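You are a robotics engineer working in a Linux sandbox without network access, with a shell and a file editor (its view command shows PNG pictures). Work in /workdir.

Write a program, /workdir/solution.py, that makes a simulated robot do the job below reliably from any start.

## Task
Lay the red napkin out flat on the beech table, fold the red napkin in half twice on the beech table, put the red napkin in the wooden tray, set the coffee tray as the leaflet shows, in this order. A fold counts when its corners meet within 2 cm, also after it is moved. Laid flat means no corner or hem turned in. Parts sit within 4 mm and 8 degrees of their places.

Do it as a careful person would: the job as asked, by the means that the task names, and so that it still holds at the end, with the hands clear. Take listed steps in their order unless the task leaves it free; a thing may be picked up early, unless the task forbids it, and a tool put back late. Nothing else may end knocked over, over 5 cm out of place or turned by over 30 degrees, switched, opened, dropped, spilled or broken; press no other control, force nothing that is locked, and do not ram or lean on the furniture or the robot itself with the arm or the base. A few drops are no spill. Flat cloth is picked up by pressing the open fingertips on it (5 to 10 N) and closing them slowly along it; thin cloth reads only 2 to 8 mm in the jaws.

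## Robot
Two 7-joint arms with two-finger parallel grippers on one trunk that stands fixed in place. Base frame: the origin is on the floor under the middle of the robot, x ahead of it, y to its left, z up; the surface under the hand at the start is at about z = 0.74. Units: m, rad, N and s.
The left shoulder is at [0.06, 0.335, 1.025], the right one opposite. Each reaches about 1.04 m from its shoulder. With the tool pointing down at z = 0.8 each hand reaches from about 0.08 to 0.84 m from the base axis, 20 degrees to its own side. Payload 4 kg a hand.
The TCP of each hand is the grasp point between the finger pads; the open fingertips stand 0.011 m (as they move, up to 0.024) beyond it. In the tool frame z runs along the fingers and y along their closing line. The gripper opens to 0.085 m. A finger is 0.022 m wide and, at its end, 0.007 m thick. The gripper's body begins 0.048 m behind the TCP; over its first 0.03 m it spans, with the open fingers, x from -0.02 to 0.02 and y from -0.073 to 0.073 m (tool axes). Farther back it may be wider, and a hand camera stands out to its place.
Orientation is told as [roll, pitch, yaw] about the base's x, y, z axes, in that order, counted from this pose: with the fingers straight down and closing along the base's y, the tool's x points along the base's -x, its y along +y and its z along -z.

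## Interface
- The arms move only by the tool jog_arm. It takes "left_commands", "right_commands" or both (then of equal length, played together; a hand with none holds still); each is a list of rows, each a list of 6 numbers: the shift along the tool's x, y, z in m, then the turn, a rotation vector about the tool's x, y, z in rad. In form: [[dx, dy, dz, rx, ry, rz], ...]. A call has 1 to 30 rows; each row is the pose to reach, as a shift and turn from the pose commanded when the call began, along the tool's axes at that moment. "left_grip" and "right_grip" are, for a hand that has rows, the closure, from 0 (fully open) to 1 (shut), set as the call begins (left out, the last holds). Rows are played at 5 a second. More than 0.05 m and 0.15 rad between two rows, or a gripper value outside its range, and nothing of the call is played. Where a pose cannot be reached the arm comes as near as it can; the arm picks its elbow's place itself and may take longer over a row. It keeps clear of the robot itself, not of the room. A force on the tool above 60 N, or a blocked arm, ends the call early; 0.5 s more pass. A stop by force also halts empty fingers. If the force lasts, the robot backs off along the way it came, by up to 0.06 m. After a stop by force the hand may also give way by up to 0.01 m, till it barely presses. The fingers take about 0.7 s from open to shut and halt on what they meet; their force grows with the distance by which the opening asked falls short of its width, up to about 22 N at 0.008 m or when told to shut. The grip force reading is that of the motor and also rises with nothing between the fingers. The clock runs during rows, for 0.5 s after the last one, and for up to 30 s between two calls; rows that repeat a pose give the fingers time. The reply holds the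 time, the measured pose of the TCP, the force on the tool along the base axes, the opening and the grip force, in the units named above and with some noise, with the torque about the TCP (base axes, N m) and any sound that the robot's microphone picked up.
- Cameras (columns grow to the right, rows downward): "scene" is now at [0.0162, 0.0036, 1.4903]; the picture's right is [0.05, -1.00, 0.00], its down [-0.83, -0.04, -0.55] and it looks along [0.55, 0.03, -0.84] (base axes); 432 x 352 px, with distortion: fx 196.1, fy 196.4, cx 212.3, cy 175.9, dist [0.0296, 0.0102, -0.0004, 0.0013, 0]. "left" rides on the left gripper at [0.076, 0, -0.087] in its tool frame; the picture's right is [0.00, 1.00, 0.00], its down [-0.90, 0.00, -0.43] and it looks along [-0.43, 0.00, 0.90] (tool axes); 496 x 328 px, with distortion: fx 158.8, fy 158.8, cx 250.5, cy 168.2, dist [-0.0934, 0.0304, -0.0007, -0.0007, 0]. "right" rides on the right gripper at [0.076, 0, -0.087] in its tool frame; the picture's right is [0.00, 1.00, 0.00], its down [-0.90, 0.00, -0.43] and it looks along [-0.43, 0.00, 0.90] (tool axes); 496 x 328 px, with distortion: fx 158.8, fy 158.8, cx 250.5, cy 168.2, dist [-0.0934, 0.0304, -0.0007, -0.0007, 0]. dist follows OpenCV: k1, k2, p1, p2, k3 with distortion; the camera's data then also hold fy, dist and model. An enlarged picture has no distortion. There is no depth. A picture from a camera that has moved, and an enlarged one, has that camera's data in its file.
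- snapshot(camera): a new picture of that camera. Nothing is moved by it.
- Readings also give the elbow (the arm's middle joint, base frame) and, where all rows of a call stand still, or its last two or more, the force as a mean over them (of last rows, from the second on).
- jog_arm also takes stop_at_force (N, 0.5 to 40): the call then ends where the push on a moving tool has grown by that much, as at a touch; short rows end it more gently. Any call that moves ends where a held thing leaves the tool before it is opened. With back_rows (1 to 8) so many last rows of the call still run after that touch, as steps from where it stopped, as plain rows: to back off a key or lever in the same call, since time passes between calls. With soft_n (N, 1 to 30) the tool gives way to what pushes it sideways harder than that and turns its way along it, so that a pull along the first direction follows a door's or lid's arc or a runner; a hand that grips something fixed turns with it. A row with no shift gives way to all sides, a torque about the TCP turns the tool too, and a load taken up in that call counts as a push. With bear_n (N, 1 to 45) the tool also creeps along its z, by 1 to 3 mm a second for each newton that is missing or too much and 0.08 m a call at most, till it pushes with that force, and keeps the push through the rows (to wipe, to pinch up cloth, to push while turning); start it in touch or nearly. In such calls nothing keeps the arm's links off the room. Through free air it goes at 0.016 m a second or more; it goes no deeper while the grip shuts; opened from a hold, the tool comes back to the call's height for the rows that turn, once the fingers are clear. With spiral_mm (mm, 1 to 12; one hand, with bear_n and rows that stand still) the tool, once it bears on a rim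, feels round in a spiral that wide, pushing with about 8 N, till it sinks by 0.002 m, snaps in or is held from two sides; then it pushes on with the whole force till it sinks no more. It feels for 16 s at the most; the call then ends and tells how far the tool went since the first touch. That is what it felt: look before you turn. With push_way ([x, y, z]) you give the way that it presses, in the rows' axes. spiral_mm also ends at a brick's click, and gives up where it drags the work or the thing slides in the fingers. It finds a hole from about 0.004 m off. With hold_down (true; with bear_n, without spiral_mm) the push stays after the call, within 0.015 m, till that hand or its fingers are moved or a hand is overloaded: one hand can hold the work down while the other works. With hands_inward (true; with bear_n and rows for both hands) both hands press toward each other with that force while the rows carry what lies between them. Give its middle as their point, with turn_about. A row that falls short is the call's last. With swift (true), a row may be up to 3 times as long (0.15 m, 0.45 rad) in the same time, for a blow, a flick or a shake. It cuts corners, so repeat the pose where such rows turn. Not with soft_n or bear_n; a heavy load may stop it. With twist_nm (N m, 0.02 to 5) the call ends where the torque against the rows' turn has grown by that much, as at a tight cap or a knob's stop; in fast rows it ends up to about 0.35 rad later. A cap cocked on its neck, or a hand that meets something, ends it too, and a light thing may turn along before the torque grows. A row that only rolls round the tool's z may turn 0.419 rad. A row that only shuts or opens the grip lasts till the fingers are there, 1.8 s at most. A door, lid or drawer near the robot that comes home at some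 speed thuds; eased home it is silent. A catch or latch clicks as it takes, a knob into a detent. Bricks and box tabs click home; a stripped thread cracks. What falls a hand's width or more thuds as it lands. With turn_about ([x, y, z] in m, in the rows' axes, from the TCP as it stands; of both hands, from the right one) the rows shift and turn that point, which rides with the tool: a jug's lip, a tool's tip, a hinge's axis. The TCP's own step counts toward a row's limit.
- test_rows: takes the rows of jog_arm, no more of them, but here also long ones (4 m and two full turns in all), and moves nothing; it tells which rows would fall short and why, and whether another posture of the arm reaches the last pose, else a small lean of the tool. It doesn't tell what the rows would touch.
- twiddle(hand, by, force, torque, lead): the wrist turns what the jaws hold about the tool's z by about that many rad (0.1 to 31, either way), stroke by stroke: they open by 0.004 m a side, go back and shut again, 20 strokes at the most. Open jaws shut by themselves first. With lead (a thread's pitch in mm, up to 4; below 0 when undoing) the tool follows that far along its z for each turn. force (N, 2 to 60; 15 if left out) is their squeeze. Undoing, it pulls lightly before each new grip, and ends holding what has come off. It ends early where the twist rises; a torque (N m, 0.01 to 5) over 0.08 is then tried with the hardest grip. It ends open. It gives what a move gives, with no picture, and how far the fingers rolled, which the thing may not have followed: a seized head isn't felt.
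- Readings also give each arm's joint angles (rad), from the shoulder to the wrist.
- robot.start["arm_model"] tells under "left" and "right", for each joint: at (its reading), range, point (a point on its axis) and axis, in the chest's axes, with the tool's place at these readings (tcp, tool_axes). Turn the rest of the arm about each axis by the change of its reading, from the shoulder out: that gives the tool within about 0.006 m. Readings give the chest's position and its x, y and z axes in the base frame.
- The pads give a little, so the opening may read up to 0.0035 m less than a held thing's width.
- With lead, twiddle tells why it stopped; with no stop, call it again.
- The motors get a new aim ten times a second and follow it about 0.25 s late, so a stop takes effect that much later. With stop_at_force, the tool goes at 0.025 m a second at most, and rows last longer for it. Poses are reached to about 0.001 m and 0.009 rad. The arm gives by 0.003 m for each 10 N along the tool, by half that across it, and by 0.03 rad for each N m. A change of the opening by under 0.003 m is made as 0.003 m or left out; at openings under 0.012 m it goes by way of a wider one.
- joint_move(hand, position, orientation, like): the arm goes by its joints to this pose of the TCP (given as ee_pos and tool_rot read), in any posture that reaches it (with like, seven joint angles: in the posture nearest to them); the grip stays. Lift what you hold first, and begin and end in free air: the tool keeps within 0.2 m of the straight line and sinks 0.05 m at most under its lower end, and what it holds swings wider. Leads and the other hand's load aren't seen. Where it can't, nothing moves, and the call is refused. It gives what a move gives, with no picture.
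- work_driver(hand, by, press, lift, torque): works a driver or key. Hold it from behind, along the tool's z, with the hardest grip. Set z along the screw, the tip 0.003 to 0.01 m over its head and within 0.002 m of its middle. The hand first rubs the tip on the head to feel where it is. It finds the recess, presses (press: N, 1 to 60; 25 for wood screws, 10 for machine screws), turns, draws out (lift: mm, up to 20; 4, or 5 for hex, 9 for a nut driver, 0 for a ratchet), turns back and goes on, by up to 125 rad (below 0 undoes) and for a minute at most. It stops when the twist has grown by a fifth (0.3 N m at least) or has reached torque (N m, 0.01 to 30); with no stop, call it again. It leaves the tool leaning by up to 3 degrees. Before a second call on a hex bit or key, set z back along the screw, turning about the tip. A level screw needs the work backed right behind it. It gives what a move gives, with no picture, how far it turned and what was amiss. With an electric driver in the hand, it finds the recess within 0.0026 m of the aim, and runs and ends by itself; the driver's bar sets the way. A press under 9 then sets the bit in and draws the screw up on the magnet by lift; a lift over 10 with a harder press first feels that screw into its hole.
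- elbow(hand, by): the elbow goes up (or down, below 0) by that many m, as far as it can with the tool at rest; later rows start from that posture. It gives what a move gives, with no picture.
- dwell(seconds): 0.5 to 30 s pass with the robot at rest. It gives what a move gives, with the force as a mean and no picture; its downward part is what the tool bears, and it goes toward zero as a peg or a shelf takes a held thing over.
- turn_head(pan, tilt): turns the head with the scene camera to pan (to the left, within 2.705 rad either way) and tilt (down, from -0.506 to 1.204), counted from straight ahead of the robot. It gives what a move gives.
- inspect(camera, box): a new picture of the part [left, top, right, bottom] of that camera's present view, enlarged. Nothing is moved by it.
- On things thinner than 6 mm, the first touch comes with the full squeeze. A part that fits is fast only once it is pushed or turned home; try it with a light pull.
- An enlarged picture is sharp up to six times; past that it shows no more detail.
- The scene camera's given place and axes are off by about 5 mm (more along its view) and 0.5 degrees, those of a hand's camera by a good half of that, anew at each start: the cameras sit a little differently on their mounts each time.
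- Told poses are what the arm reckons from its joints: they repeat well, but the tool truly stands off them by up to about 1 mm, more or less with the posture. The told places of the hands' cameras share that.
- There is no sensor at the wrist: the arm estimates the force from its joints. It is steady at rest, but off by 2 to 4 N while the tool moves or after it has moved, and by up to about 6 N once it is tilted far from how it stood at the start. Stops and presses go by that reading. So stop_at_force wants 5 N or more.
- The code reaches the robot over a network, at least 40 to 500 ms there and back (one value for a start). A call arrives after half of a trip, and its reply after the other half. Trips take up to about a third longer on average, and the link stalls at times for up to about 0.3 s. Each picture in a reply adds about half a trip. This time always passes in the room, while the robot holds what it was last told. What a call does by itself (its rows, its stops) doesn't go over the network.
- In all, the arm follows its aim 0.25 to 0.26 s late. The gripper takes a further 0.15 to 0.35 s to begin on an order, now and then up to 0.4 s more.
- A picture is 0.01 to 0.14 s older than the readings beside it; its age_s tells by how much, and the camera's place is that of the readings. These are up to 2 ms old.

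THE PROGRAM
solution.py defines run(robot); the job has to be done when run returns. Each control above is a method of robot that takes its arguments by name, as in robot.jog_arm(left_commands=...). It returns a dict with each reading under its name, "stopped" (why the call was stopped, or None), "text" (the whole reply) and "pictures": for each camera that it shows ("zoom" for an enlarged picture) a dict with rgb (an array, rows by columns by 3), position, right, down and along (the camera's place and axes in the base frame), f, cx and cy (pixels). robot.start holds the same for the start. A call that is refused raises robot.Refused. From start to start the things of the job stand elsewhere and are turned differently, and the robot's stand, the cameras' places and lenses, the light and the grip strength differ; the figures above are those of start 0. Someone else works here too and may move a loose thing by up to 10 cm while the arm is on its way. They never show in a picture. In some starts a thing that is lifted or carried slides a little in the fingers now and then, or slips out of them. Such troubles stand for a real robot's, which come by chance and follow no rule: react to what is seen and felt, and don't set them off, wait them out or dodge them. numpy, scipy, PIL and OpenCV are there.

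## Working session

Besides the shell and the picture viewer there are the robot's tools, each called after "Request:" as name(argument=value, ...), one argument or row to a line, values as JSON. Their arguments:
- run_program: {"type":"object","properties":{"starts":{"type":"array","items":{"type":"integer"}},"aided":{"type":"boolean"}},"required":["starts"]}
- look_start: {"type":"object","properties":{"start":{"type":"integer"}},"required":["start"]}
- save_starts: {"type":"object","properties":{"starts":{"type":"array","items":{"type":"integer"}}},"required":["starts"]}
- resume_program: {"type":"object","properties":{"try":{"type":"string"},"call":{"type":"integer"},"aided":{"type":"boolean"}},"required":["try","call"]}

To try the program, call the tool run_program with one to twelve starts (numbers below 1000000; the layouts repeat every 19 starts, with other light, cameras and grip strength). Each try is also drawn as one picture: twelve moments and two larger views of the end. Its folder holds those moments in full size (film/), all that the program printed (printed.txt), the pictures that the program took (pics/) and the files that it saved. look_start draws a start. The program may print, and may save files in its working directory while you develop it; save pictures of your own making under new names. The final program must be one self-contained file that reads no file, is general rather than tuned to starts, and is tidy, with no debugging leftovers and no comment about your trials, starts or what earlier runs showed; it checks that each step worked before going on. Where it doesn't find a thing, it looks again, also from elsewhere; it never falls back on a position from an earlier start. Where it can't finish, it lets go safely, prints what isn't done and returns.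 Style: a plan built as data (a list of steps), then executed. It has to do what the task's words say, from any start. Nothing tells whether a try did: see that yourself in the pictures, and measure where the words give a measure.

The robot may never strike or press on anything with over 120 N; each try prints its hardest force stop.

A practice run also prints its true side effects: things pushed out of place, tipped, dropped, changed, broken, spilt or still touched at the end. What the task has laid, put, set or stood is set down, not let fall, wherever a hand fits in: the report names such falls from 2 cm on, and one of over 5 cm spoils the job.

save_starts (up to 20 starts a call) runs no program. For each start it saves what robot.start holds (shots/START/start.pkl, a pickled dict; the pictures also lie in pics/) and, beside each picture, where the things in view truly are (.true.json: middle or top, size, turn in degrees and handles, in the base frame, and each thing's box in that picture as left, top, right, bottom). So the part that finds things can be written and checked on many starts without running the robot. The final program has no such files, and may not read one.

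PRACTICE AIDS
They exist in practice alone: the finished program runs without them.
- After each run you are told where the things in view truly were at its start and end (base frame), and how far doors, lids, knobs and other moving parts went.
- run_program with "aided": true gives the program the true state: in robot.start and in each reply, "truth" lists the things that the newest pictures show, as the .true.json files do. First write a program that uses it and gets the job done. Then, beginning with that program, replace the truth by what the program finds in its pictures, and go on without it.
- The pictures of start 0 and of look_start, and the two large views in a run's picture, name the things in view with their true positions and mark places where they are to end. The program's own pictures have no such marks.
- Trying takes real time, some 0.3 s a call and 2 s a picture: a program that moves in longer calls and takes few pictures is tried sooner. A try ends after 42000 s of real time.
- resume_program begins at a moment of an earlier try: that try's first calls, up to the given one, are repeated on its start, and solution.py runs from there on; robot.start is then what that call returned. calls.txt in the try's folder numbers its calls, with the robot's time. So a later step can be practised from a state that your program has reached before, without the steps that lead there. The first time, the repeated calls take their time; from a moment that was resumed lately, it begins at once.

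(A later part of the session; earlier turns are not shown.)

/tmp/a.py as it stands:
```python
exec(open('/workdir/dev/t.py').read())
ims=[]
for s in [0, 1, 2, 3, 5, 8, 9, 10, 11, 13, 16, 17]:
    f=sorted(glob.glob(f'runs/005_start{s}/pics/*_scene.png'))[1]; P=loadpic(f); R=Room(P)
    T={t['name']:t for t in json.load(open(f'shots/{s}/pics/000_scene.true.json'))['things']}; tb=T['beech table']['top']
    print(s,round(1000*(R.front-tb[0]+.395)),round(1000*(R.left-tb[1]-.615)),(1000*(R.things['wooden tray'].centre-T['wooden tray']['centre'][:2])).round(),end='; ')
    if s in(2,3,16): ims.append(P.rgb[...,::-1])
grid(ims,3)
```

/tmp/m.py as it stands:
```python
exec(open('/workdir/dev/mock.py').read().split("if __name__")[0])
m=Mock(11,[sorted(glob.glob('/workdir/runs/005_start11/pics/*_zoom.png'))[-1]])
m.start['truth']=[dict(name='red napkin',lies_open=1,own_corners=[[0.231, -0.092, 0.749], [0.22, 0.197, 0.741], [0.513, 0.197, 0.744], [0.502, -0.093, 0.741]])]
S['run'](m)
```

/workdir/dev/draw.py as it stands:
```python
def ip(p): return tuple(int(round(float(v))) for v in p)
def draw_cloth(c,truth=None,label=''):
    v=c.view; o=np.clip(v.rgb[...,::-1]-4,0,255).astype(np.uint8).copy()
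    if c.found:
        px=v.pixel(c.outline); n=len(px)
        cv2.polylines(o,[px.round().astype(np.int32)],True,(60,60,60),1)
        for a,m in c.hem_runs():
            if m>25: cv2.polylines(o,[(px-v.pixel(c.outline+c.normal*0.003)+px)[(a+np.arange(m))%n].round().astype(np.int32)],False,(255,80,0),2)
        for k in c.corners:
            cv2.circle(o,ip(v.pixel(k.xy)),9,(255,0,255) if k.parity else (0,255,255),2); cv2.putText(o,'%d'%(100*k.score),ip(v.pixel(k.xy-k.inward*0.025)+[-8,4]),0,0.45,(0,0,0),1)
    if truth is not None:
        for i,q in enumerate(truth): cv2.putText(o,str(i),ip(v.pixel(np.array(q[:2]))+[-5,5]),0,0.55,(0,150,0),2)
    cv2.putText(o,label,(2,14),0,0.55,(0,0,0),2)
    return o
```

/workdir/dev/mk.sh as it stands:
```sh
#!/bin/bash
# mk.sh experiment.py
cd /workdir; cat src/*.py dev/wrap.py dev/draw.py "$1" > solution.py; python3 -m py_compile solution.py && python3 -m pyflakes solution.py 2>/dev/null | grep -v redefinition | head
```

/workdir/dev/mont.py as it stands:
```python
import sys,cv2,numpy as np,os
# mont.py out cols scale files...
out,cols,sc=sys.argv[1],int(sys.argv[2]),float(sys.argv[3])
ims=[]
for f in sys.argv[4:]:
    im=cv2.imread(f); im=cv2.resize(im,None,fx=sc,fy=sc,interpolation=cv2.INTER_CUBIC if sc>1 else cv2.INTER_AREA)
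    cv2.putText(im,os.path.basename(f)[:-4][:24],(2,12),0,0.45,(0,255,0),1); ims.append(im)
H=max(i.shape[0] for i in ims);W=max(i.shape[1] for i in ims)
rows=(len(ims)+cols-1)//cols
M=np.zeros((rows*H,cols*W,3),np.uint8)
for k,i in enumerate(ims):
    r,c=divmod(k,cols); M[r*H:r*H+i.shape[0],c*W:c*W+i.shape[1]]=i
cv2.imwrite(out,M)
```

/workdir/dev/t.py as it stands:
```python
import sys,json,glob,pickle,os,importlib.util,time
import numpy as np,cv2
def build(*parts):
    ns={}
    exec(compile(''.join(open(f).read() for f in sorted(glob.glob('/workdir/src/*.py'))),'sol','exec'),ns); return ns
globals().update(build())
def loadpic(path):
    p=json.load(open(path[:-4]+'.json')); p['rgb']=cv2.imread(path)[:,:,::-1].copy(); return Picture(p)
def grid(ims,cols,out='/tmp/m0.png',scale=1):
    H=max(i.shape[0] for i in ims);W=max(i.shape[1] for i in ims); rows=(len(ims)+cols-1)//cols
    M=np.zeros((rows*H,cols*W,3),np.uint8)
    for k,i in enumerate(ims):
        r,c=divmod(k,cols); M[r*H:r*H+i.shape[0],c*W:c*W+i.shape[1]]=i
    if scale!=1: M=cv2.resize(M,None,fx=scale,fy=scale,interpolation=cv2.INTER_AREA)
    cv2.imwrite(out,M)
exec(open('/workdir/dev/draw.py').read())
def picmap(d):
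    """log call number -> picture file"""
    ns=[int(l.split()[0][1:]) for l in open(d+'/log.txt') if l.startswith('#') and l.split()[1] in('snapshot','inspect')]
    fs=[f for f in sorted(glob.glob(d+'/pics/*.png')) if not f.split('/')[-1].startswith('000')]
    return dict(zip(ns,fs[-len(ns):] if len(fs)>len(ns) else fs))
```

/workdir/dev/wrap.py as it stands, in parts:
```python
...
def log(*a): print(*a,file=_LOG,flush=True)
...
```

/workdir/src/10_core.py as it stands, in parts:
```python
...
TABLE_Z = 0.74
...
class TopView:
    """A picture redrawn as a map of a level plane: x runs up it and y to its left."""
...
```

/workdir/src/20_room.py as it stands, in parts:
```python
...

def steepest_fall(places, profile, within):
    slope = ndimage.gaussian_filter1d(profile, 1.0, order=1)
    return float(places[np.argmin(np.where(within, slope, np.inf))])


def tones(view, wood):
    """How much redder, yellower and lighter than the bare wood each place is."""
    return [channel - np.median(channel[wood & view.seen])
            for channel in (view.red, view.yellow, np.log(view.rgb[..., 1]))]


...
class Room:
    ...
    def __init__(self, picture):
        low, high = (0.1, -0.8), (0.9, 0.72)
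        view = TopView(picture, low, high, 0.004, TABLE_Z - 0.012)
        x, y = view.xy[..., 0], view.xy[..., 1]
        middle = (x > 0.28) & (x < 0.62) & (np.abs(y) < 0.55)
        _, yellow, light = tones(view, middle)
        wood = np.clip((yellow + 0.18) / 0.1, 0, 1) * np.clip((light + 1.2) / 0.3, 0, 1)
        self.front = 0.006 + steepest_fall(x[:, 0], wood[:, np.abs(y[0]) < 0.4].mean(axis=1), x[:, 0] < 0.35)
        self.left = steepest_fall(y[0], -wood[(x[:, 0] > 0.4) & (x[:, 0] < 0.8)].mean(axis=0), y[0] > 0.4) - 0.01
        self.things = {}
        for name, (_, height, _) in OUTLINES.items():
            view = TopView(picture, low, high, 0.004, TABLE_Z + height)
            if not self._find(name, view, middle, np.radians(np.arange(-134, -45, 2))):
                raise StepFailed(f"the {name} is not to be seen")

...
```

View /workdir/runs/005_start2/pics/003_scene.png

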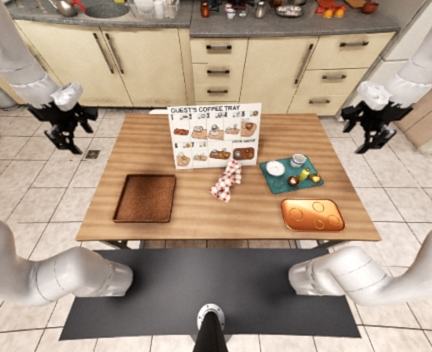

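```bash
cd /workdir; python3 - <<'E'
s=open('src/20_room.py').read()
i=s.index('def steepest_fall'); j=s.index('def tones')
s=s[:i]+'''def wood_ends(places, share):
    """The first of the places at which less than half is wood."""
    return float(places[np.argmax(np.append(share[:-1], 0) < 0.5)])


'''+s[j:]
i=s.index('        self.front = 0.006'); j=s.index('        self.things = {}')
s=s[:i]+'''        near, aside = x[:, 0] < 0.33, y[0] > 0.4
        self.front = wood_ends(x[near, 0], wood[near][:, np.abs(y[0]) < 0.4].mean(axis=1)) + 0.008
        self.left = wood_ends(y[0, aside][::-1], wood[(x[:, 0] > 0.4) & (x[:, 0] < 0.8)][:, aside].mean(axis=0)[::-1]) - 0.012
'''+s[j:]
s=s.replace("np.clip((yellow + 0.18) / 0.1, 0, 1) * np.clip((light + 1.2) / 0.3, 0, 1)","(yellow > -0.13) & (light > -1.0)")
open('src/20_room.py','w').write(s)
E
python3 /tmp/a.py; dev/mk.sh dev/e4.py;  python3 /tmp/m.py; grep jog /tmp/mock/log.txt | sed -n '2,5p;20,23p' | cut -c1-200 | sed 's/F\[[^]]*\]//g'
```

```text
0 -9 -1 [-7. -5.]; 1 -9 -1 [-10.  -1.]; 2 -29 11 [-9.  6.]; 3 -35 1 [-24.   2.]; 5 -1 1 [ 1. -3.]; 8 -1 7 [ 8. -1.]; 9 3 -5 [12. -4.]; 10 -1 7 [ 9. -4.]; 11 -5 -5 [-1. -0.]; 13 -3 9 [15.  5.]; 16 -11 1 [ 3. -5.]; 17 -3 -3 [ 8. -3.]; #4 jog_ 5 {'swift': True, 'left_grip': 0.65, 'right_grip': 0.65} t 3.6  L [0.492, 0.183, 0.82] [0.0, 0.0, 1.53]  gap 0.03 R [0.483, -0.077, 0.82] [0.0, 0.0, -1.61]  gap
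#5 jog_ 2 {} t 4.7  L [0.492, 0.183, 0.767] [0.0, 0.0, 1.53]  gap 0.03 R [0.483, -0.077, 0.767] [0.0, 0.0, -1.61]  gap 0.03
#6 jog_ 4 {'bear_n': 7} t 6.2  L [0.492, 0.183, 0.767] [0.0, 0.0, 1.53]  gap 0.03 R [0.483, -0.077, 0.767] [0.0, 0.0, -1.61]  gap 0.03
#7 jog_ 4 {'bear_n': 7, 'left_grip': 1.0, 'right_grip': 1.0} t 7.7  L [0.492, 0.183, 0.767] [0.0, 0.0, 1.53]  gap 0.0015 R [0.483, -0.077, 0.767] [0.0, 0.0, -1.61]  gap
#43 jog_ 3 {'bear_n': 4} t 29.6  L [0.502, 0.18, 0.77] [0.0, 0.0, -0.04]  gap 0.034 R [0.493, -0.076, 0.77] [0.0, 0.0, -0.04]  gap 0.034
#48 jog_ 3 {} t 30.9  L [0.502, 0.18, 0.83] [0.0, 0.0, -0.04]  gap 0.034 R [0.493, -0.076, 0.83] [0.0, 0.0, -0.04]  gap 0.034
#49 jog_ 7 {'swift': True} t 33.0  L [0.42, 0.309, 1.02] [0.0, 0.0, 1.57]  gap 0.034 R [0.42, -0.212, 1.02] [0.0, 0.0, -1.57]  gap 0.034
#51 jog_ 5 {'swift': True, 'left_grip': 0.65, 'right_grip': 0.65} t 34.7  L [0.492, 0.183, 0.82] [0.0, 0.0, 1.53]  gap 0.03 R [0.483, -0.077, 0.82] [0.0, 0.0, -1.61]  g
```

```bash
cd /workdir; cat > /tmp/b.py <<'E'
exec(open('/workdir/dev/t.py').read())
for s,fr in [(0,.205),(2,.205),(3,.255),(16,.255),(9,.205)]:
    P=loadpic(sorted(glob.glob(f'runs/005_start{s}/pics/*_scene.png'))[1])
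    v=TopView(P,(fr-0.06,-0.4),(fr+0.04,0.4),0.005,0.74); r,y,l=tones(v,v.xy[...,0]>fr+0.015)
    print(s,'light',(10*np.median(l,1)).round().astype(int).tolist(),'yel',(100*np.median(y,1)).round().astype(int).tolist())
E
python3 /tmp/b.py
```

```text
0 light [-1, 0, 0, 0, 0, 0, 1, 1, 1, -1, -4, -3, -2, -2, -2, -2, -2, -4, -6, -7] yel [1, 2, 1, 0, 0, -1, -1, -2, -3, -3, 1, -7, -11, -11, -11, -12, -15, -20, -25, -28]
2 light [-1, -1, 0, 0, 0, 0, 0, 0, 0, -1, -3, -6, -6, -6, -5, -5, -5, -5, -6, -7] yel [1, 1, 0, 0, -1, -1, -1, -1, -2, -2, 0, 3, -3, -7, -8, -9, -11, -16, -22, -25]
3 light [0, 0, 0, 0, 0, 0, 1, 1, 1, 1, 1, 1, -1, -4, -6, -6, -6, -7, -7, -6] yel [0, 0, 0, 0, 0, 0, -2, -3, -3, -3, -3, -3, -1, 3, 0, -3, -5, -8, -10, -10]
16 light [0, 0, 0, 0, 0, 0, 0, 1, 0, -1, -2, -4, -5, -5, -6, -5, -5, -5, -6, -6] yel [1, 1, 0, 0, -1, -1, 0, 1, 4, 4, -1, -3, -6, -8, -9, -11, -11, -11, -11, -11]
9 light [0, 0, 0, 0, 0, 0, -1, -3, -7, -6, -5, -5, -5, -5, -5, -6, -8, -8, -8, -8] yel [1, 1, 0, 0, 0, -1, -1, 2, 7, -3, -8, -9, -9, -10, -14, -19, -25, -27, -28, -28]
```

Request:
resume_program(
  try="005_start11",
  call=87,
  aided=true,
)

```text
start 11: the program ran to its end; ended at 236 s after 71 calls; force stops 0; side effects: guest basket was pushed out of place; picture: runs/006_start11/film.png
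truly, at the start (base frame, m): red napkin middle [0.459, -0.019, 0.762], its own corners [[0.443, -0.025, 0.741], [0.546, -0.038, 0.741], [0.467, -0.051, 0.786], [0.35, 0.019, 0.741]], 18% lying open; beech table top [0.6, 0.03, 0.74], turned -90.0 degrees; wooden tray inside top [0.405, 0.384, 0.745], turned -89.0 degrees; copper coffee tray middle [0.302, -0.274, 0.745], turned -89.0 degrees; coffee saucer middle [0.54, -0.227, 0.754], turned -78.0 degrees; small water tumbler middle [0.441, -0.219, 0.78], turned -78.0 degrees; brass sweet dish middle [0.462, -0.298, 0.757], turned -78.0 degrees; lemon cologne bottle middle [0.493, -0.353, 0.784], turned -78.0 degrees; guest cup middle [0.609, -0.355, 0.772], turned 36.0 degrees; domed dish lid middle [0.486, -0.415, 0.767], turned -78.0 degrees; crockery tray middle [0.52, -0.305, 0.744], turned -78.0 degrees; coffee tray leaflet middle [0.675, 0.103, 0.873], turned -94.0 degrees; wooden tray middle [0.405, 0.384, 0.754], turned -89.0 degrees
truly, at the end (base frame, m): red napkin middle [0.302, 0.056, 0.743], its own corners [[0.243, -0.087, 0.744], [0.248, 0.201, 0.741], [0.251, 0.199, 0.744], [0.271, -0.083, 0.745]], 45% lying open; beech table top [0.6, 0.03, 0.74], turned -90.0 degrees; wooden tray inside top [0.407, 0.471, 0.745], turned -88.0 degrees; copper coffee tray middle [0.302, -0.274, 0.745], turned -89.0 degrees; coffee saucer middle [0.54, -0.227, 0.754], turned -78.0 degrees; small water tumbler middle [0.441, -0.219, 0.78], turned -78.0 degrees; brass sweet dish middle [0.462, -0.298, 0.757], turned -78.0 degrees; lemon cologne bottle middle [0.493, -0.353, 0.784], turned -78.0 degrees; guest cup middle [0.609, -0.355, 0.772], turned 36.0 degrees; domed dish lid middle [0.486, -0.415, 0.767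], turned -78.0 degrees; wooden tray middle [0.407, 0.471, 0.754], turned -88.0 degrees; crockery tray middle [0.52, -0.305, 0.744], turned -78.0 degrees; coffee tray leaflet middle [0.675, 0.103, 0.873], turned -94.0 degrees
```

```bash
cd /workdir; grep -E "LOOK|bear_n|stopped" runs/006_start11/log.txt | cut -c1-330 | sed 's/corners.*TRUE/TRUE/; s/\[0.0, -\?0.0, [-0-9.]*\]//g; s/\[-0.0, -\?0.0, [-0-9.]*\]//g'; ls runs/006_start11/*.png; cd runs/006_start11; python3 ../../dev/mont.py /tmp/m0.png 6 0.8 top_A0l.png top_A1l.png top_A2l.png top_A0r.png top_A1r.png top_A2r.png top_B0l.png top_B1l.png top_B2l.png top_B0r.png top_B1r.png top_B2r.png top_F0l.png top_F1l.png top_F2l.png top_F0r.png top_F1r.png top_F2r.png; python3 ../../dev/mont.py /tmp/m1.png 4 0.9 top_0[1-4].png
```

```text
LOOK 01 call 3 t 173.6 area 0.920 hem 0.93 TRUE 0.94 0.756 [[0.231, -0.092, 0.749], [0.22, 0.197, 0.741], [0.513, 0.197, 0.744], [0.502, -0.093, 0.741]]
#6 jog_ 4 {'bear_n': 7} t 178.1  L [0.494, 0.183, 0.765]  F[-2.0, 1.0, 7.0] gap 0.0299 R [0.485, -0.077, 0.765]  F[-2.0, 0.0, 6.0] gap 0.0302
#7 jog_ 4 {'bear_n': 7, 'left_grip': 1.0, 'right_grip': 1.0} t 184.4  L [0.494, 0.183, 0.765]  F[-1.0, -1.0, 7.0] gap 0.0022 R [0.485, -0.076, 0.765]  F[-2.0, 1.0, 8.0] gap 0.0036
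#17 jog_ 5 {} t 188.7 stopped in row 5 (left hand): the held thing left the tool; the commanded pose is now the measured one L [0.5, 0.182, 0.769] [-0.01, -0.0, 1.53] F[-1.0, -1.0, 1.0] gap 0.0 R [0.489, -0.078, 0.767]  F[-1.0, 0.0, 3.0] gap 0.0014
     ['stopped in row 5 (left hand): the held thing left the tool; the commanded pose is now the measured one']
#18 jog_ 2 {'bear_n': 4} t 189.7  L [0.5, 0.182, 0.767] [-0.01, -0.0, 1.53] F[-1.0, -0.0, 0.0] gap 0.0 R [0.489, -0.078, 0.767]  F[-1.0, 0.0, 3.0] gap 0.0014
#19 jog_ 3 {'bear_n': 4, 'left_grip': 0.6, 'right_grip': 0.6} t 191.4  L [0.5, 0.182, 0.765] [-0.01, -0.0, 1.53] F[-1.0, 0.0, 3.0] gap 0.0338 R [0.489, -0.078, 0.765]  F[-1.0, 0.0, 2.0] gap 0.0335
LOOK 02 call 26 t 194.9 area 0.917 hem 0.91 TRUE 0.92 0.752 [[0.242, -0.095, 0.748], [0.238, 0.194, 0.741], [0.52, 0.197, 0.741], [0.514, -0.088, 0.741]]
#29 jog_ 5 {'bear_n': 7} t 200.1  L [0.505, 0.163, 0.765]  F[-1.0, 2.0, 6.0] gap 0.0299 R [0.501, -0.053, 0.765]  F[0.0, -2.0, 7.0] gap 0.0299
#30 jog_ 4 {'bear_n': 7, 'left_grip': 1.0, 'right_grip': 1.0} t 202.1  L [0.504, 0.161, 0.766]  F[-2.0, 1.0, 7.0] gap 0.0014 R [0.501, -0.051, 0.765]  F gap 0.0004
#41 jog_ 2 {'bear_n': 4} t 207.1  L [0.51, 0.161, 0.767]  F[-1.0, -1.0, 3.0] gap 0.0014 R [0.505, -0.052, 0.765]  F[-0.0, 1.0, 4.0] gap 0.0004
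#42 jog_ 3 {'bear_n': 4, 'left_grip': 0.6, 'right_grip': 0.6} t 208.9  L [0.51, 0.161, 0.765]  F[-1.0, -1.0, 2.0] gap 0.0346 R [0.505, -0.052, 0.764]  F[-1.0, 0.0, 3.0] gap 0.0346
#43 jog_ 3 {'bear_n': 4} t 210.1  L [0.51, 0.178, 0.765]  F[0.0, -2.0, 4.0] gap 0.0346 R [0.504, -0.07, 0.764]  F[-0.0, 3.0, 4.0] gap 0.0346
LOOK 03 call 50 t 213.9 area 0.925 hem 0.91 TRUE 0.93 0.752 [[0.25, -0.092, 0.749], [0.239, 0.195, 0.741], [0.527, 0.201, 0.741], [0.524, -0.077, 0.741]]
#53 jog_ 4 {'bear_n': 7} t 218.4  L [0.508, 0.187, 0.765]  F[-2.0, 1.0, 8.0] gap 0.031 R [0.505, -0.062, 0.765]  F[-1.0, -0.0, 7.0] gap 0.0302
#54 jog_ 4 {'bear_n': 7, 'left_grip': 1.0, 'right_grip': 1.0} t 224.6  L [0.507, 0.187, 0.766]  F[-2.0, -1.0, 7.0] gap 0.0022 R [0.505, -0.062, 0.765] [0.01, -0.01, -1.58] F gap 0.004
LOOK 04 call 71 t 235.4 area 0.444 hem 0.74 TRUE 0.45 0.762 [[0.243, -0.087, 0.744], [0.248, 0.201, 0.741], [0.251, 0.199, 0.744], [0.271, -0.083, 0.745]]
runs/006_start11/film.png
runs/006_start11/top_01.png
runs/006_start11/top_02.png
runs/006_start11/top_03.png
runs/006_start11/top_04.png
runs/006_start11/top_A0l.png
runs/006_start11/top_A0r.png
runs/006_start11/top_A1l.png
runs/006_start11/top_A1r.png
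runs/006_start11/top_A2l.png
runs/006_start11/top_A2r.png
runs/006_start11/top_B0l.png
runs/006_start11/top_B0r.png
runs/006_start11/top_B1l.png
runs/006_start11/top_B1r.png
runs/006_start11/top_B2l.png
runs/006_start11/top_B2r.png
runs/006_start11/top_F0l.png
runs/006_start11/top_F0r.png
runs/006_start11/top_F1l.png
runs/006_start11/top_F1r.png
runs/006_start11/top_F2l.png
runs/006_start11/top_F2r.png
```

View /tmp/m0.png

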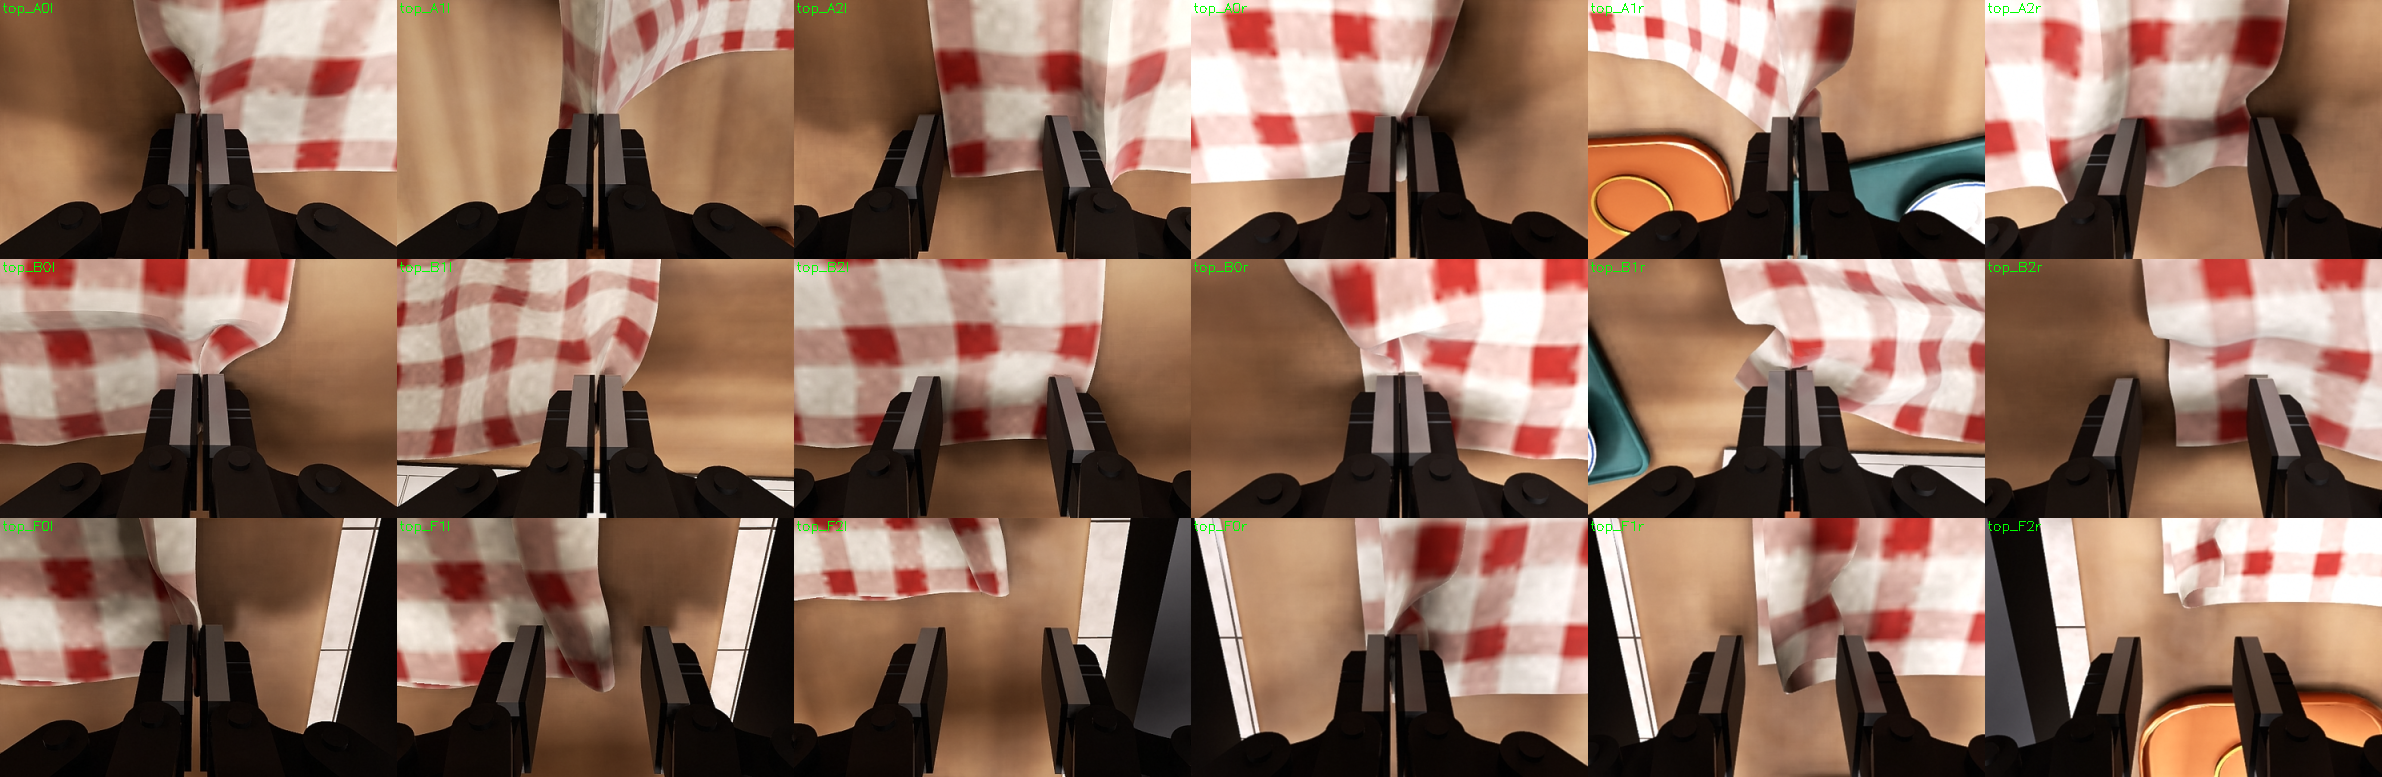

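View /tmp/m1.png

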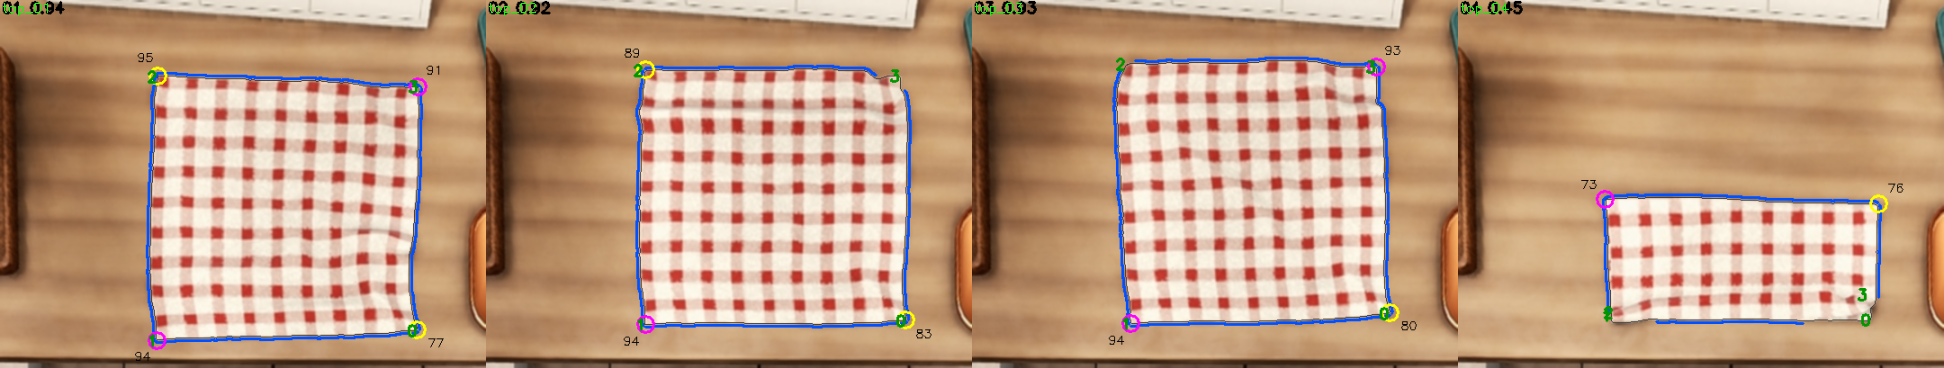

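```bash
cd /workdir; ls -l --time-style=full-iso runs/006_start11/{log.txt,top_01.png,top_02.png,top_03.png,top_04.png,film.png} | awk '{print $7,$9}'; python3 - <<'E'
import re,numpy as np
for s,k in ((5,5),(17,4),(17,5),(11,5),(11,6),(10,4),(9,6)):
    l=[l for l in open(f'runs/005_start{s}/log.txt') if l.startswith('LOOK')][k-1]; C=np.array(eval(l[l.rindex('[['):]))[:,:2]
    print(s,k,[round(float(np.linalg.norm(C[i]-C[(i+1)%4])),3) for i in range(4)],[round(float(np.linalg.norm(C[i]-C[i+2])),3) for i in range(2)])
E
python3 - <<'E'
s=open('/workdir/src/20_room.py').read()
i=s.index('def wood_ends'); j=s.index('def tones')
s=s[:i]+'''def first_fall(places, profile, by):
    """The first of the places at which the profile has dropped by so much within three steps."""
    return float(places[3 + np.argmax(np.append(profile[:-4] - profile[3:-1], np.inf) > by)])


'''+s[j:]
i=s.index('        view = TopView(picture, low, high, 0.004, TABLE_Z - 0.012)'); j=s.index('        self.things = {}')
s=s[:i]+'''        view = TopView(picture, low, high, 0.004, TABLE_Z)
        x, y = view.xy[..., 0], view.xy[..., 1]
        middle = (x > 0.28) & (x < 0.62) & (np.abs(y) < 0.55)
        _, yellow, light = tones(view, middle)
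        near, aside = x[:, 0] < 0.33, y[0] > 0.4
        self.front = first_fall(x[near, 0], np.median(light[near][:, np.abs(y[0]) < 0.5], axis=1), 0.22) + 0.006
        tint = np.median(yellow[(x[:, 0] > 0.4) & (x[:, 0] < 0.9)][:, aside], axis=0)
        self.left = first_fall(y[0, aside][::-1], tint[::-1], 0.12) - 0.004
'''+s[j:]
open('/workdir/src/20_room.py','w').write(s)
E
python3 /tmp/a.py
```

```text
00:00:00.000000000 runs/006_start11/film.png
11:08:33.690920495 runs/006_start11/log.txt
10:59:55.246901547 runs/006_start11/top_01.png
11:03:01.458908353 runs/006_start11/top_02.png
11:05:31.914913852 runs/006_start11/top_03.png
11:08:33.698920496 runs/006_start11/top_04.png
5 5 [0.232, 0.202, 0.294, 0.096] [0.3, 0.291]
17 4 [0.228, 0.209, 0.275, 0.205] [0.307, 0.342]
17 5 [0.243, 0.209, 0.293, 0.175] [0.324, 0.333]
11 5 [0.287, 0.201, 0.19, 0.195] [0.351, 0.25]
11 6 [0.289, 0.293, 0.29, 0.271] [0.404, 0.405]
10 4 [0.282, 0.223, 0.25, 0.256] [0.416, 0.032]
9 6 [0.266, 0.221, 0.197, 0.28] [0.392, 0.025]
0 -3 -5 [-7. -5.]; 1 -3 -5 [-10.  -1.]; 2 -3 7 [-9.  6.]; 3 -17 -3 [-24.   2.]; 5 5 1 [ 1. -3.]; 8 5 3 [ 8. -1.]; 9 9 -9 [12. -4.]; 10 5 3 [ 9. -4.]; 11 1 -9 [-1. -0.]; 13 11 5 [15.  5.]; 16 -1 1 [ 3. -5.]; 17 11 -3 [ 8. -3.]; 
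```

```bash
cd /workdir; ls; wc -l src/*.py dev/*.py; cat src/10_core.py
```

```text
__pycache__
dev
pics
runs
shots
solution.py
src
start0
  266 src/10_core.py
  127 src/20_room.py
  120 src/30_clothvis.py
   96 src/35_job.py
  253 src/40_flatten.py
   81 dev/base.py
   21 dev/cyc.py
   14 dev/draw.py
  120 dev/e2.py
   10 dev/e3.py
   45 dev/e4.py
   24 dev/ik.py
   68 dev/mock.py
   13 dev/mont.py
   21 dev/t.py
   15 dev/tops.py
   28 dev/vis.py
   44 dev/wrap.py
 1366 total
"""Flatten, fold and put away the napkin, then set the coffee tray as its leaflet shows."""
import itertools

import cv2
import numpy as np
from scipy import ndimage
from scipy.optimize import least_squares
from scipy.spatial.transform import Rotation

HANDS = ("left", "right")
SIDE = {"left": 1.0, "right": -1.0}
TABLE_Z = 0.74
FULL_GAP = 0.085
WRIST_BACK = 0.31        # from the TCP to the wrist's bend
WRIST_NEAREST = 0.262    # the elbow folds no further than this wrist-to-shoulder distance
POSTURE = {"left": [-0.04, 0.6, -0.75, 1.34, 0.4, 1.36, 2.44],
           "right": [-0.34, 0.58, -1.0, 1.48, 0.49, 1.35, 2.44]}
FINGERS_DOWN = np.diag([-1.0, 1.0, -1.0])


class StepFailed(Exception):
    """A step that could not be brought off."""


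# ---------------------------------------------------------------- geometry

def unit(angle):
    return np.array([np.cos(angle), np.sin(angle)])


def heading(v):
    return float(np.arctan2(v[1], v[0]))


def length(v):
    return np.linalg.norm(v, axis=-1)


def direction(v):
    return np.asarray(v, float) / length(v)


def turned(v, angle):
    c, s = np.cos(angle), np.sin(angle)
    return np.asarray(v, float) @ np.array([[c, s], [-s, c]])


def wrap(angle, period=2 * np.pi):
    return (angle + period / 2) % period - period / 2


def at_height(xy, z):
    xy = np.asarray(xy, float)
    return np.concatenate([xy, np.broadcast_to(z, xy.shape[:-1])[..., None]], axis=-1)


def pose(xy, z, yaw, pitch=0.0, roll=0.0):
    """A tool pose. The yaw is not wrapped: it also tells which way the wrist is wound."""
    return np.array([xy[0], xy[1], z, roll, pitch, yaw], float)


def axes_of(tool):
    return Rotation.from_euler("xyz", tool[3:]).as_matrix() @ FINGERS_DOWN


def shifted(tool, dz=0.0, xy=(0.0, 0.0)):
    return tool + np.array([xy[0], xy[1], dz, 0, 0, 0])


def fingertip(gap):
    """How far the fingertips stand beyond the TCP at this opening."""
    return float(np.interp(gap, [0, 0.03, 0.05, 0.07, FULL_GAP], [0.0245, 0.0235, 0.0215, 0.0165, 0.011]))


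def wrist_reach(hand, tool):
    """Distance from the shoulder to the wrist."""
    wrist = tool[:3] - WRIST_BACK * axes_of(tool)[:, 2]
    return float(length(wrist - [0.06, 0.335 * SIDE[hand], 1.025]))


def yaw_allowed(hand, xy, yaw):
    """Whether the last joint stays clear of its ends with the tool at this place and yaw."""
    bearing = np.arctan2(SIDE[hand] * xy[1] - 0.335, xy[0] - 0.06)
    return 0.3 < SIDE[hand] * yaw - max(1.1 * bearing, -0.9) < 5.2


def leaned_into_reach(hand, tool):
    """The pose, pitched about the jaws' closing line as little as the arm's reach asks for."""
    def fault(candidate):
        reach = wrist_reach(hand, candidate)
        return max(WRIST_NEAREST - reach, reach - 0.70, 0.0)
    options = [tool + np.array([0, 0, 0, 0, lean, 0]) for lean in sorted(np.linspace(-0.3, 0.3, 21), key=abs)]
    return min(options, key=fault)


# ---------------------------------------------------------------- pictures

class Picture:
    """A camera picture and its projection."""

    def __init__(self, data, offset=0.0):
        self.rgb = data["rgb"]
        self.position = np.array(data["position"], float) + offset
        self.axes = np.array([data["right"], data["down"], data["along"]], float)
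        self.focal = np.array([data["f"], data.get("fy", data["f"])], float)
        self.centre = np.array([data["cx"], data["cy"]], float)
        self.dist = data.get("dist")

    def project(self, points):
        local = (np.asarray(points, float) - self.position) @ self.axes.T
        depth = np.maximum(local[..., 2], 1e-3)
        x, y = local[..., 0] / depth, local[..., 1] / depth
        if self.dist is not None:
            k1, k2, p1, p2, k3 = self.dist
            r = x * x + y * y
            gain = 1 + r * (k1 + r * (k2 + r * k3))
            x, y = (x * gain + 2 * p1 * x * y + p2 * (r + 2 * x * x),
                    y * gain + p1 * (r + 2 * y * y) + 2 * p2 * x * y)
        return np.stack([x, y], axis=-1) * self.focal + self.centre

    def holds(self, pixels):
        rows, columns = self.rgb.shape[:2]
        return np.all((pixels >= 0) & (pixels <= [columns - 1, rows - 1]), axis=-1)


def sample(image, pixels):
    """The image, interpolated at an array of (column, row) places."""
    flat = np.asarray(pixels, np.float32).reshape(-1, 2)
    grid = np.concatenate([flat, np.zeros((-len(flat) % 1024, 2), np.float32)]).reshape(-1, 1024, 2)
    values = cv2.remap(image, grid, None, cv2.INTER_LINEAR, borderMode=cv2.BORDER_REPLICATE)
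    return values.reshape(-1, *image.shape[2:])[:len(flat)].reshape(np.shape(pixels)[:-1] + image.shape[2:])


class TopView:
    """A picture redrawn as a map of a level plane: x runs up it and y to its left."""

    def __init__(self, picture, low, high, step=0.001, z=TABLE_Z + 0.002):
        self.high, self.step = np.array(high, float), step
        rows, columns = np.round((self.high - low) / step).astype(int)
        self.xy = self.place(np.stack(np.meshgrid(np.arange(columns), np.arange(rows)), axis=-1))
        pixels = picture.project(at_height(self.xy, z))
        self.seen = picture.holds(pixels)
        self.rgb = cv2.GaussianBlur(sample(picture.rgb, pixels).astype(np.float32), (0, 0), 0.7) + 4
        self.red = np.log(self.rgb[..., 0] / self.rgb[..., 1])
        self.yellow = np.log(self.rgb[..., 1] / self.rgb[..., 2])

    def place(self, pixels):
        return self.high - np.asarray(pixels, float)[..., ::-1] * self.step

    def pixel(self, xy):
        return ((self.high - xy) / self.step)[..., ::-1]

    def at(self, image, xy):
        return sample(image.astype(np.float32), self.pixel(xy))


def correlation(a, b):
    a, b = np.ravel(a) - np.mean(a), np.ravel(b) - np.mean(b)
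    return float(a @ b / (length(a) * length(b) + 1e-9))


# ---------------------------------------------------------------- the robot

class Rig:
    """The arms and cameras, worked by absolute poses in the base frame."""

    def __init__(self, robot):
        self.robot = robot
        self.reply = robot.start
        self.aim = {hand: pose((0, 0), 0, 0) for hand in HANDS}
        self.resync()
        self.lens = {}
        self.offset = {name: np.zeros(3) for name in (*HANDS, "scene")}

    def resync(self):
        for hand in HANDS:
            angles = self.reply[hand + "_joint angles"]
            bearing = np.arctan2(SIDE[hand] * self.reply[hand + "_ee_pos"][1] - 0.335,
                                 self.reply[hand + "_ee_pos"][0] - 0.06)
            self.aim[hand][5] = SIDE[hand] * (2.9 + 1.1 * bearing - angles[6])
            self.aim[hand] = self.measured(hand)

    def measured(self, hand):
        tool = np.array(list(self.reply[hand + "_ee_pos"]) + list(self.reply[hand + "_tool_rot"]), float)
        tool[5] = self.aim[hand][5] + wrap(tool[5] - self.aim[hand][5])
        return tool

    def gap(self, hand):
        return self.reply[hand + "_finger_gap"]

    def force(self, hand):
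        return np.array(self.reply[hand + "_contact_force"])

    def move(self, paths, gaps=None, speed=0.22, spin=0.7, rest=0, **options):
        """Lead each hand through its waypoints, in step with the other. Tells whether all rows ran."""
        paths = {hand: np.atleast_2d(path) for hand, path in paths.items()}
        rows = {hand: [self.aim[hand]] for hand in paths}
        for leg in range(len(next(iter(paths.values())))):
            steps = {hand: paths[hand][leg] - rows[hand][-1] for hand in paths}
            seconds = max(max(length(d[:3]) / speed, length(d[3:]) / spin) for d in steps.values())
            count = max(1, int(np.ceil(5 * seconds - 1e-6)))
            for hand in paths:
                rows[hand] += [rows[hand][-1] + steps[hand] * (i + 1) / count for i in range(count)]
        rows = {hand: np.array(r[1:] + r[-1:] * rest) for hand, r in rows.items()}
        if speed > 0.24 or spin > 0.72:
            options["swift"] = True
        while len(next(iter(rows.values()))):
            count = min(self._rows_that_fit(hand, r) for hand, r in rows.items())
            if not self._play({hand: r[:count] for hand, r in rows.items()}, gaps or {}, options):
                return False
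            rows, gaps = {hand: r[count:] for hand, r in rows.items()}, None
        return True

    def _rows_that_fit(self, hand, rows):
        too_far = np.flatnonzero(length(rows[:30, 3:] - self.aim[hand][3:]) > 3.0)
        return too_far[0] if len(too_far) else min(30, len(rows))

    def _play(self, rows, gaps, options):
        call = dict(options)
        for hand, tools in rows.items():
            origin, frame = self.aim[hand][:3], axes_of(self.aim[hand])
            call[hand + "_commands"] = [
                [*map(float, (tool[:3] - origin) @ frame),
                 *map(float, Rotation.from_matrix(frame.T @ axes_of(tool)).as_rotvec())] for tool in tools]
            if hand in gaps:
                call[hand + "_grip"] = float(np.clip(1 - gaps[hand] / FULL_GAP, 0, 1))
        self.reply = self.robot.jog_arm(**call)
        cut_short = bool(self.reply["stopped"]) or "out of reach" in self.reply["text"]
        for hand, tools in rows.items():
            self.aim[hand] = tools[-1].copy()
            off = self.measured(hand) - self.aim[hand]
            if cut_short or "bear_n" in options or length(off[:3]) > 0.004 or length(off[3:]) > 0.03:
                self.aim[hand] = self.measured(hand)
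        return not cut_short

    def dash(self, paths, gaps=None):
        """A quick move of empty hands through free air."""
        return self.move(paths, gaps, speed=0.5, spin=2.0, rest=1)

    def stay(self, hands, gap=None, rows=1, **options):
        """Stand still, to work the fingers or to press."""
        gaps = None if gap is None else dict.fromkeys(hands, gap)
        return self.move({hand: self.aim[hand] for hand in hands}, gaps, rest=rows - 1, **options)

    def repose(self, hand, tool):
        """Go by the joints into the arm's usual posture."""
        self.reply = self.robot.joint_move(hand=hand, position=[float(v) for v in tool[:3]],
                                           orientation=[float(wrap(v)) for v in tool[3:]], like=POSTURE[hand])
        self.resync()

    def snapshot(self, camera):
        self.lens[camera] = Picture(self.robot.snapshot(camera=camera)["pictures"][camera], self.offset[camera])
        return self.lens[camera]

    def enlarge(self, camera, points):
        """An enlarged picture that holds these points."""
        lens = self.lens[camera]
        pixels = lens.project(points)
        size = np.array(lens.rgb.shape[1::-1])
        low = np.clip(np.floor(pixels.min(axis=0)) - 2, 0, size - 20)
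        high = np.clip(np.ceil(pixels.max(axis=0)) + 2, low + 20, size)
        reply = self.robot.inspect(camera=camera, box=[int(v) for v in (*low, *high)])
        return Picture(reply["pictures"]["zoom"], self.offset[camera])

    def level_head(self):
        self.reply = self.robot.turn_head(pan=0.0, tilt=1.0)
```

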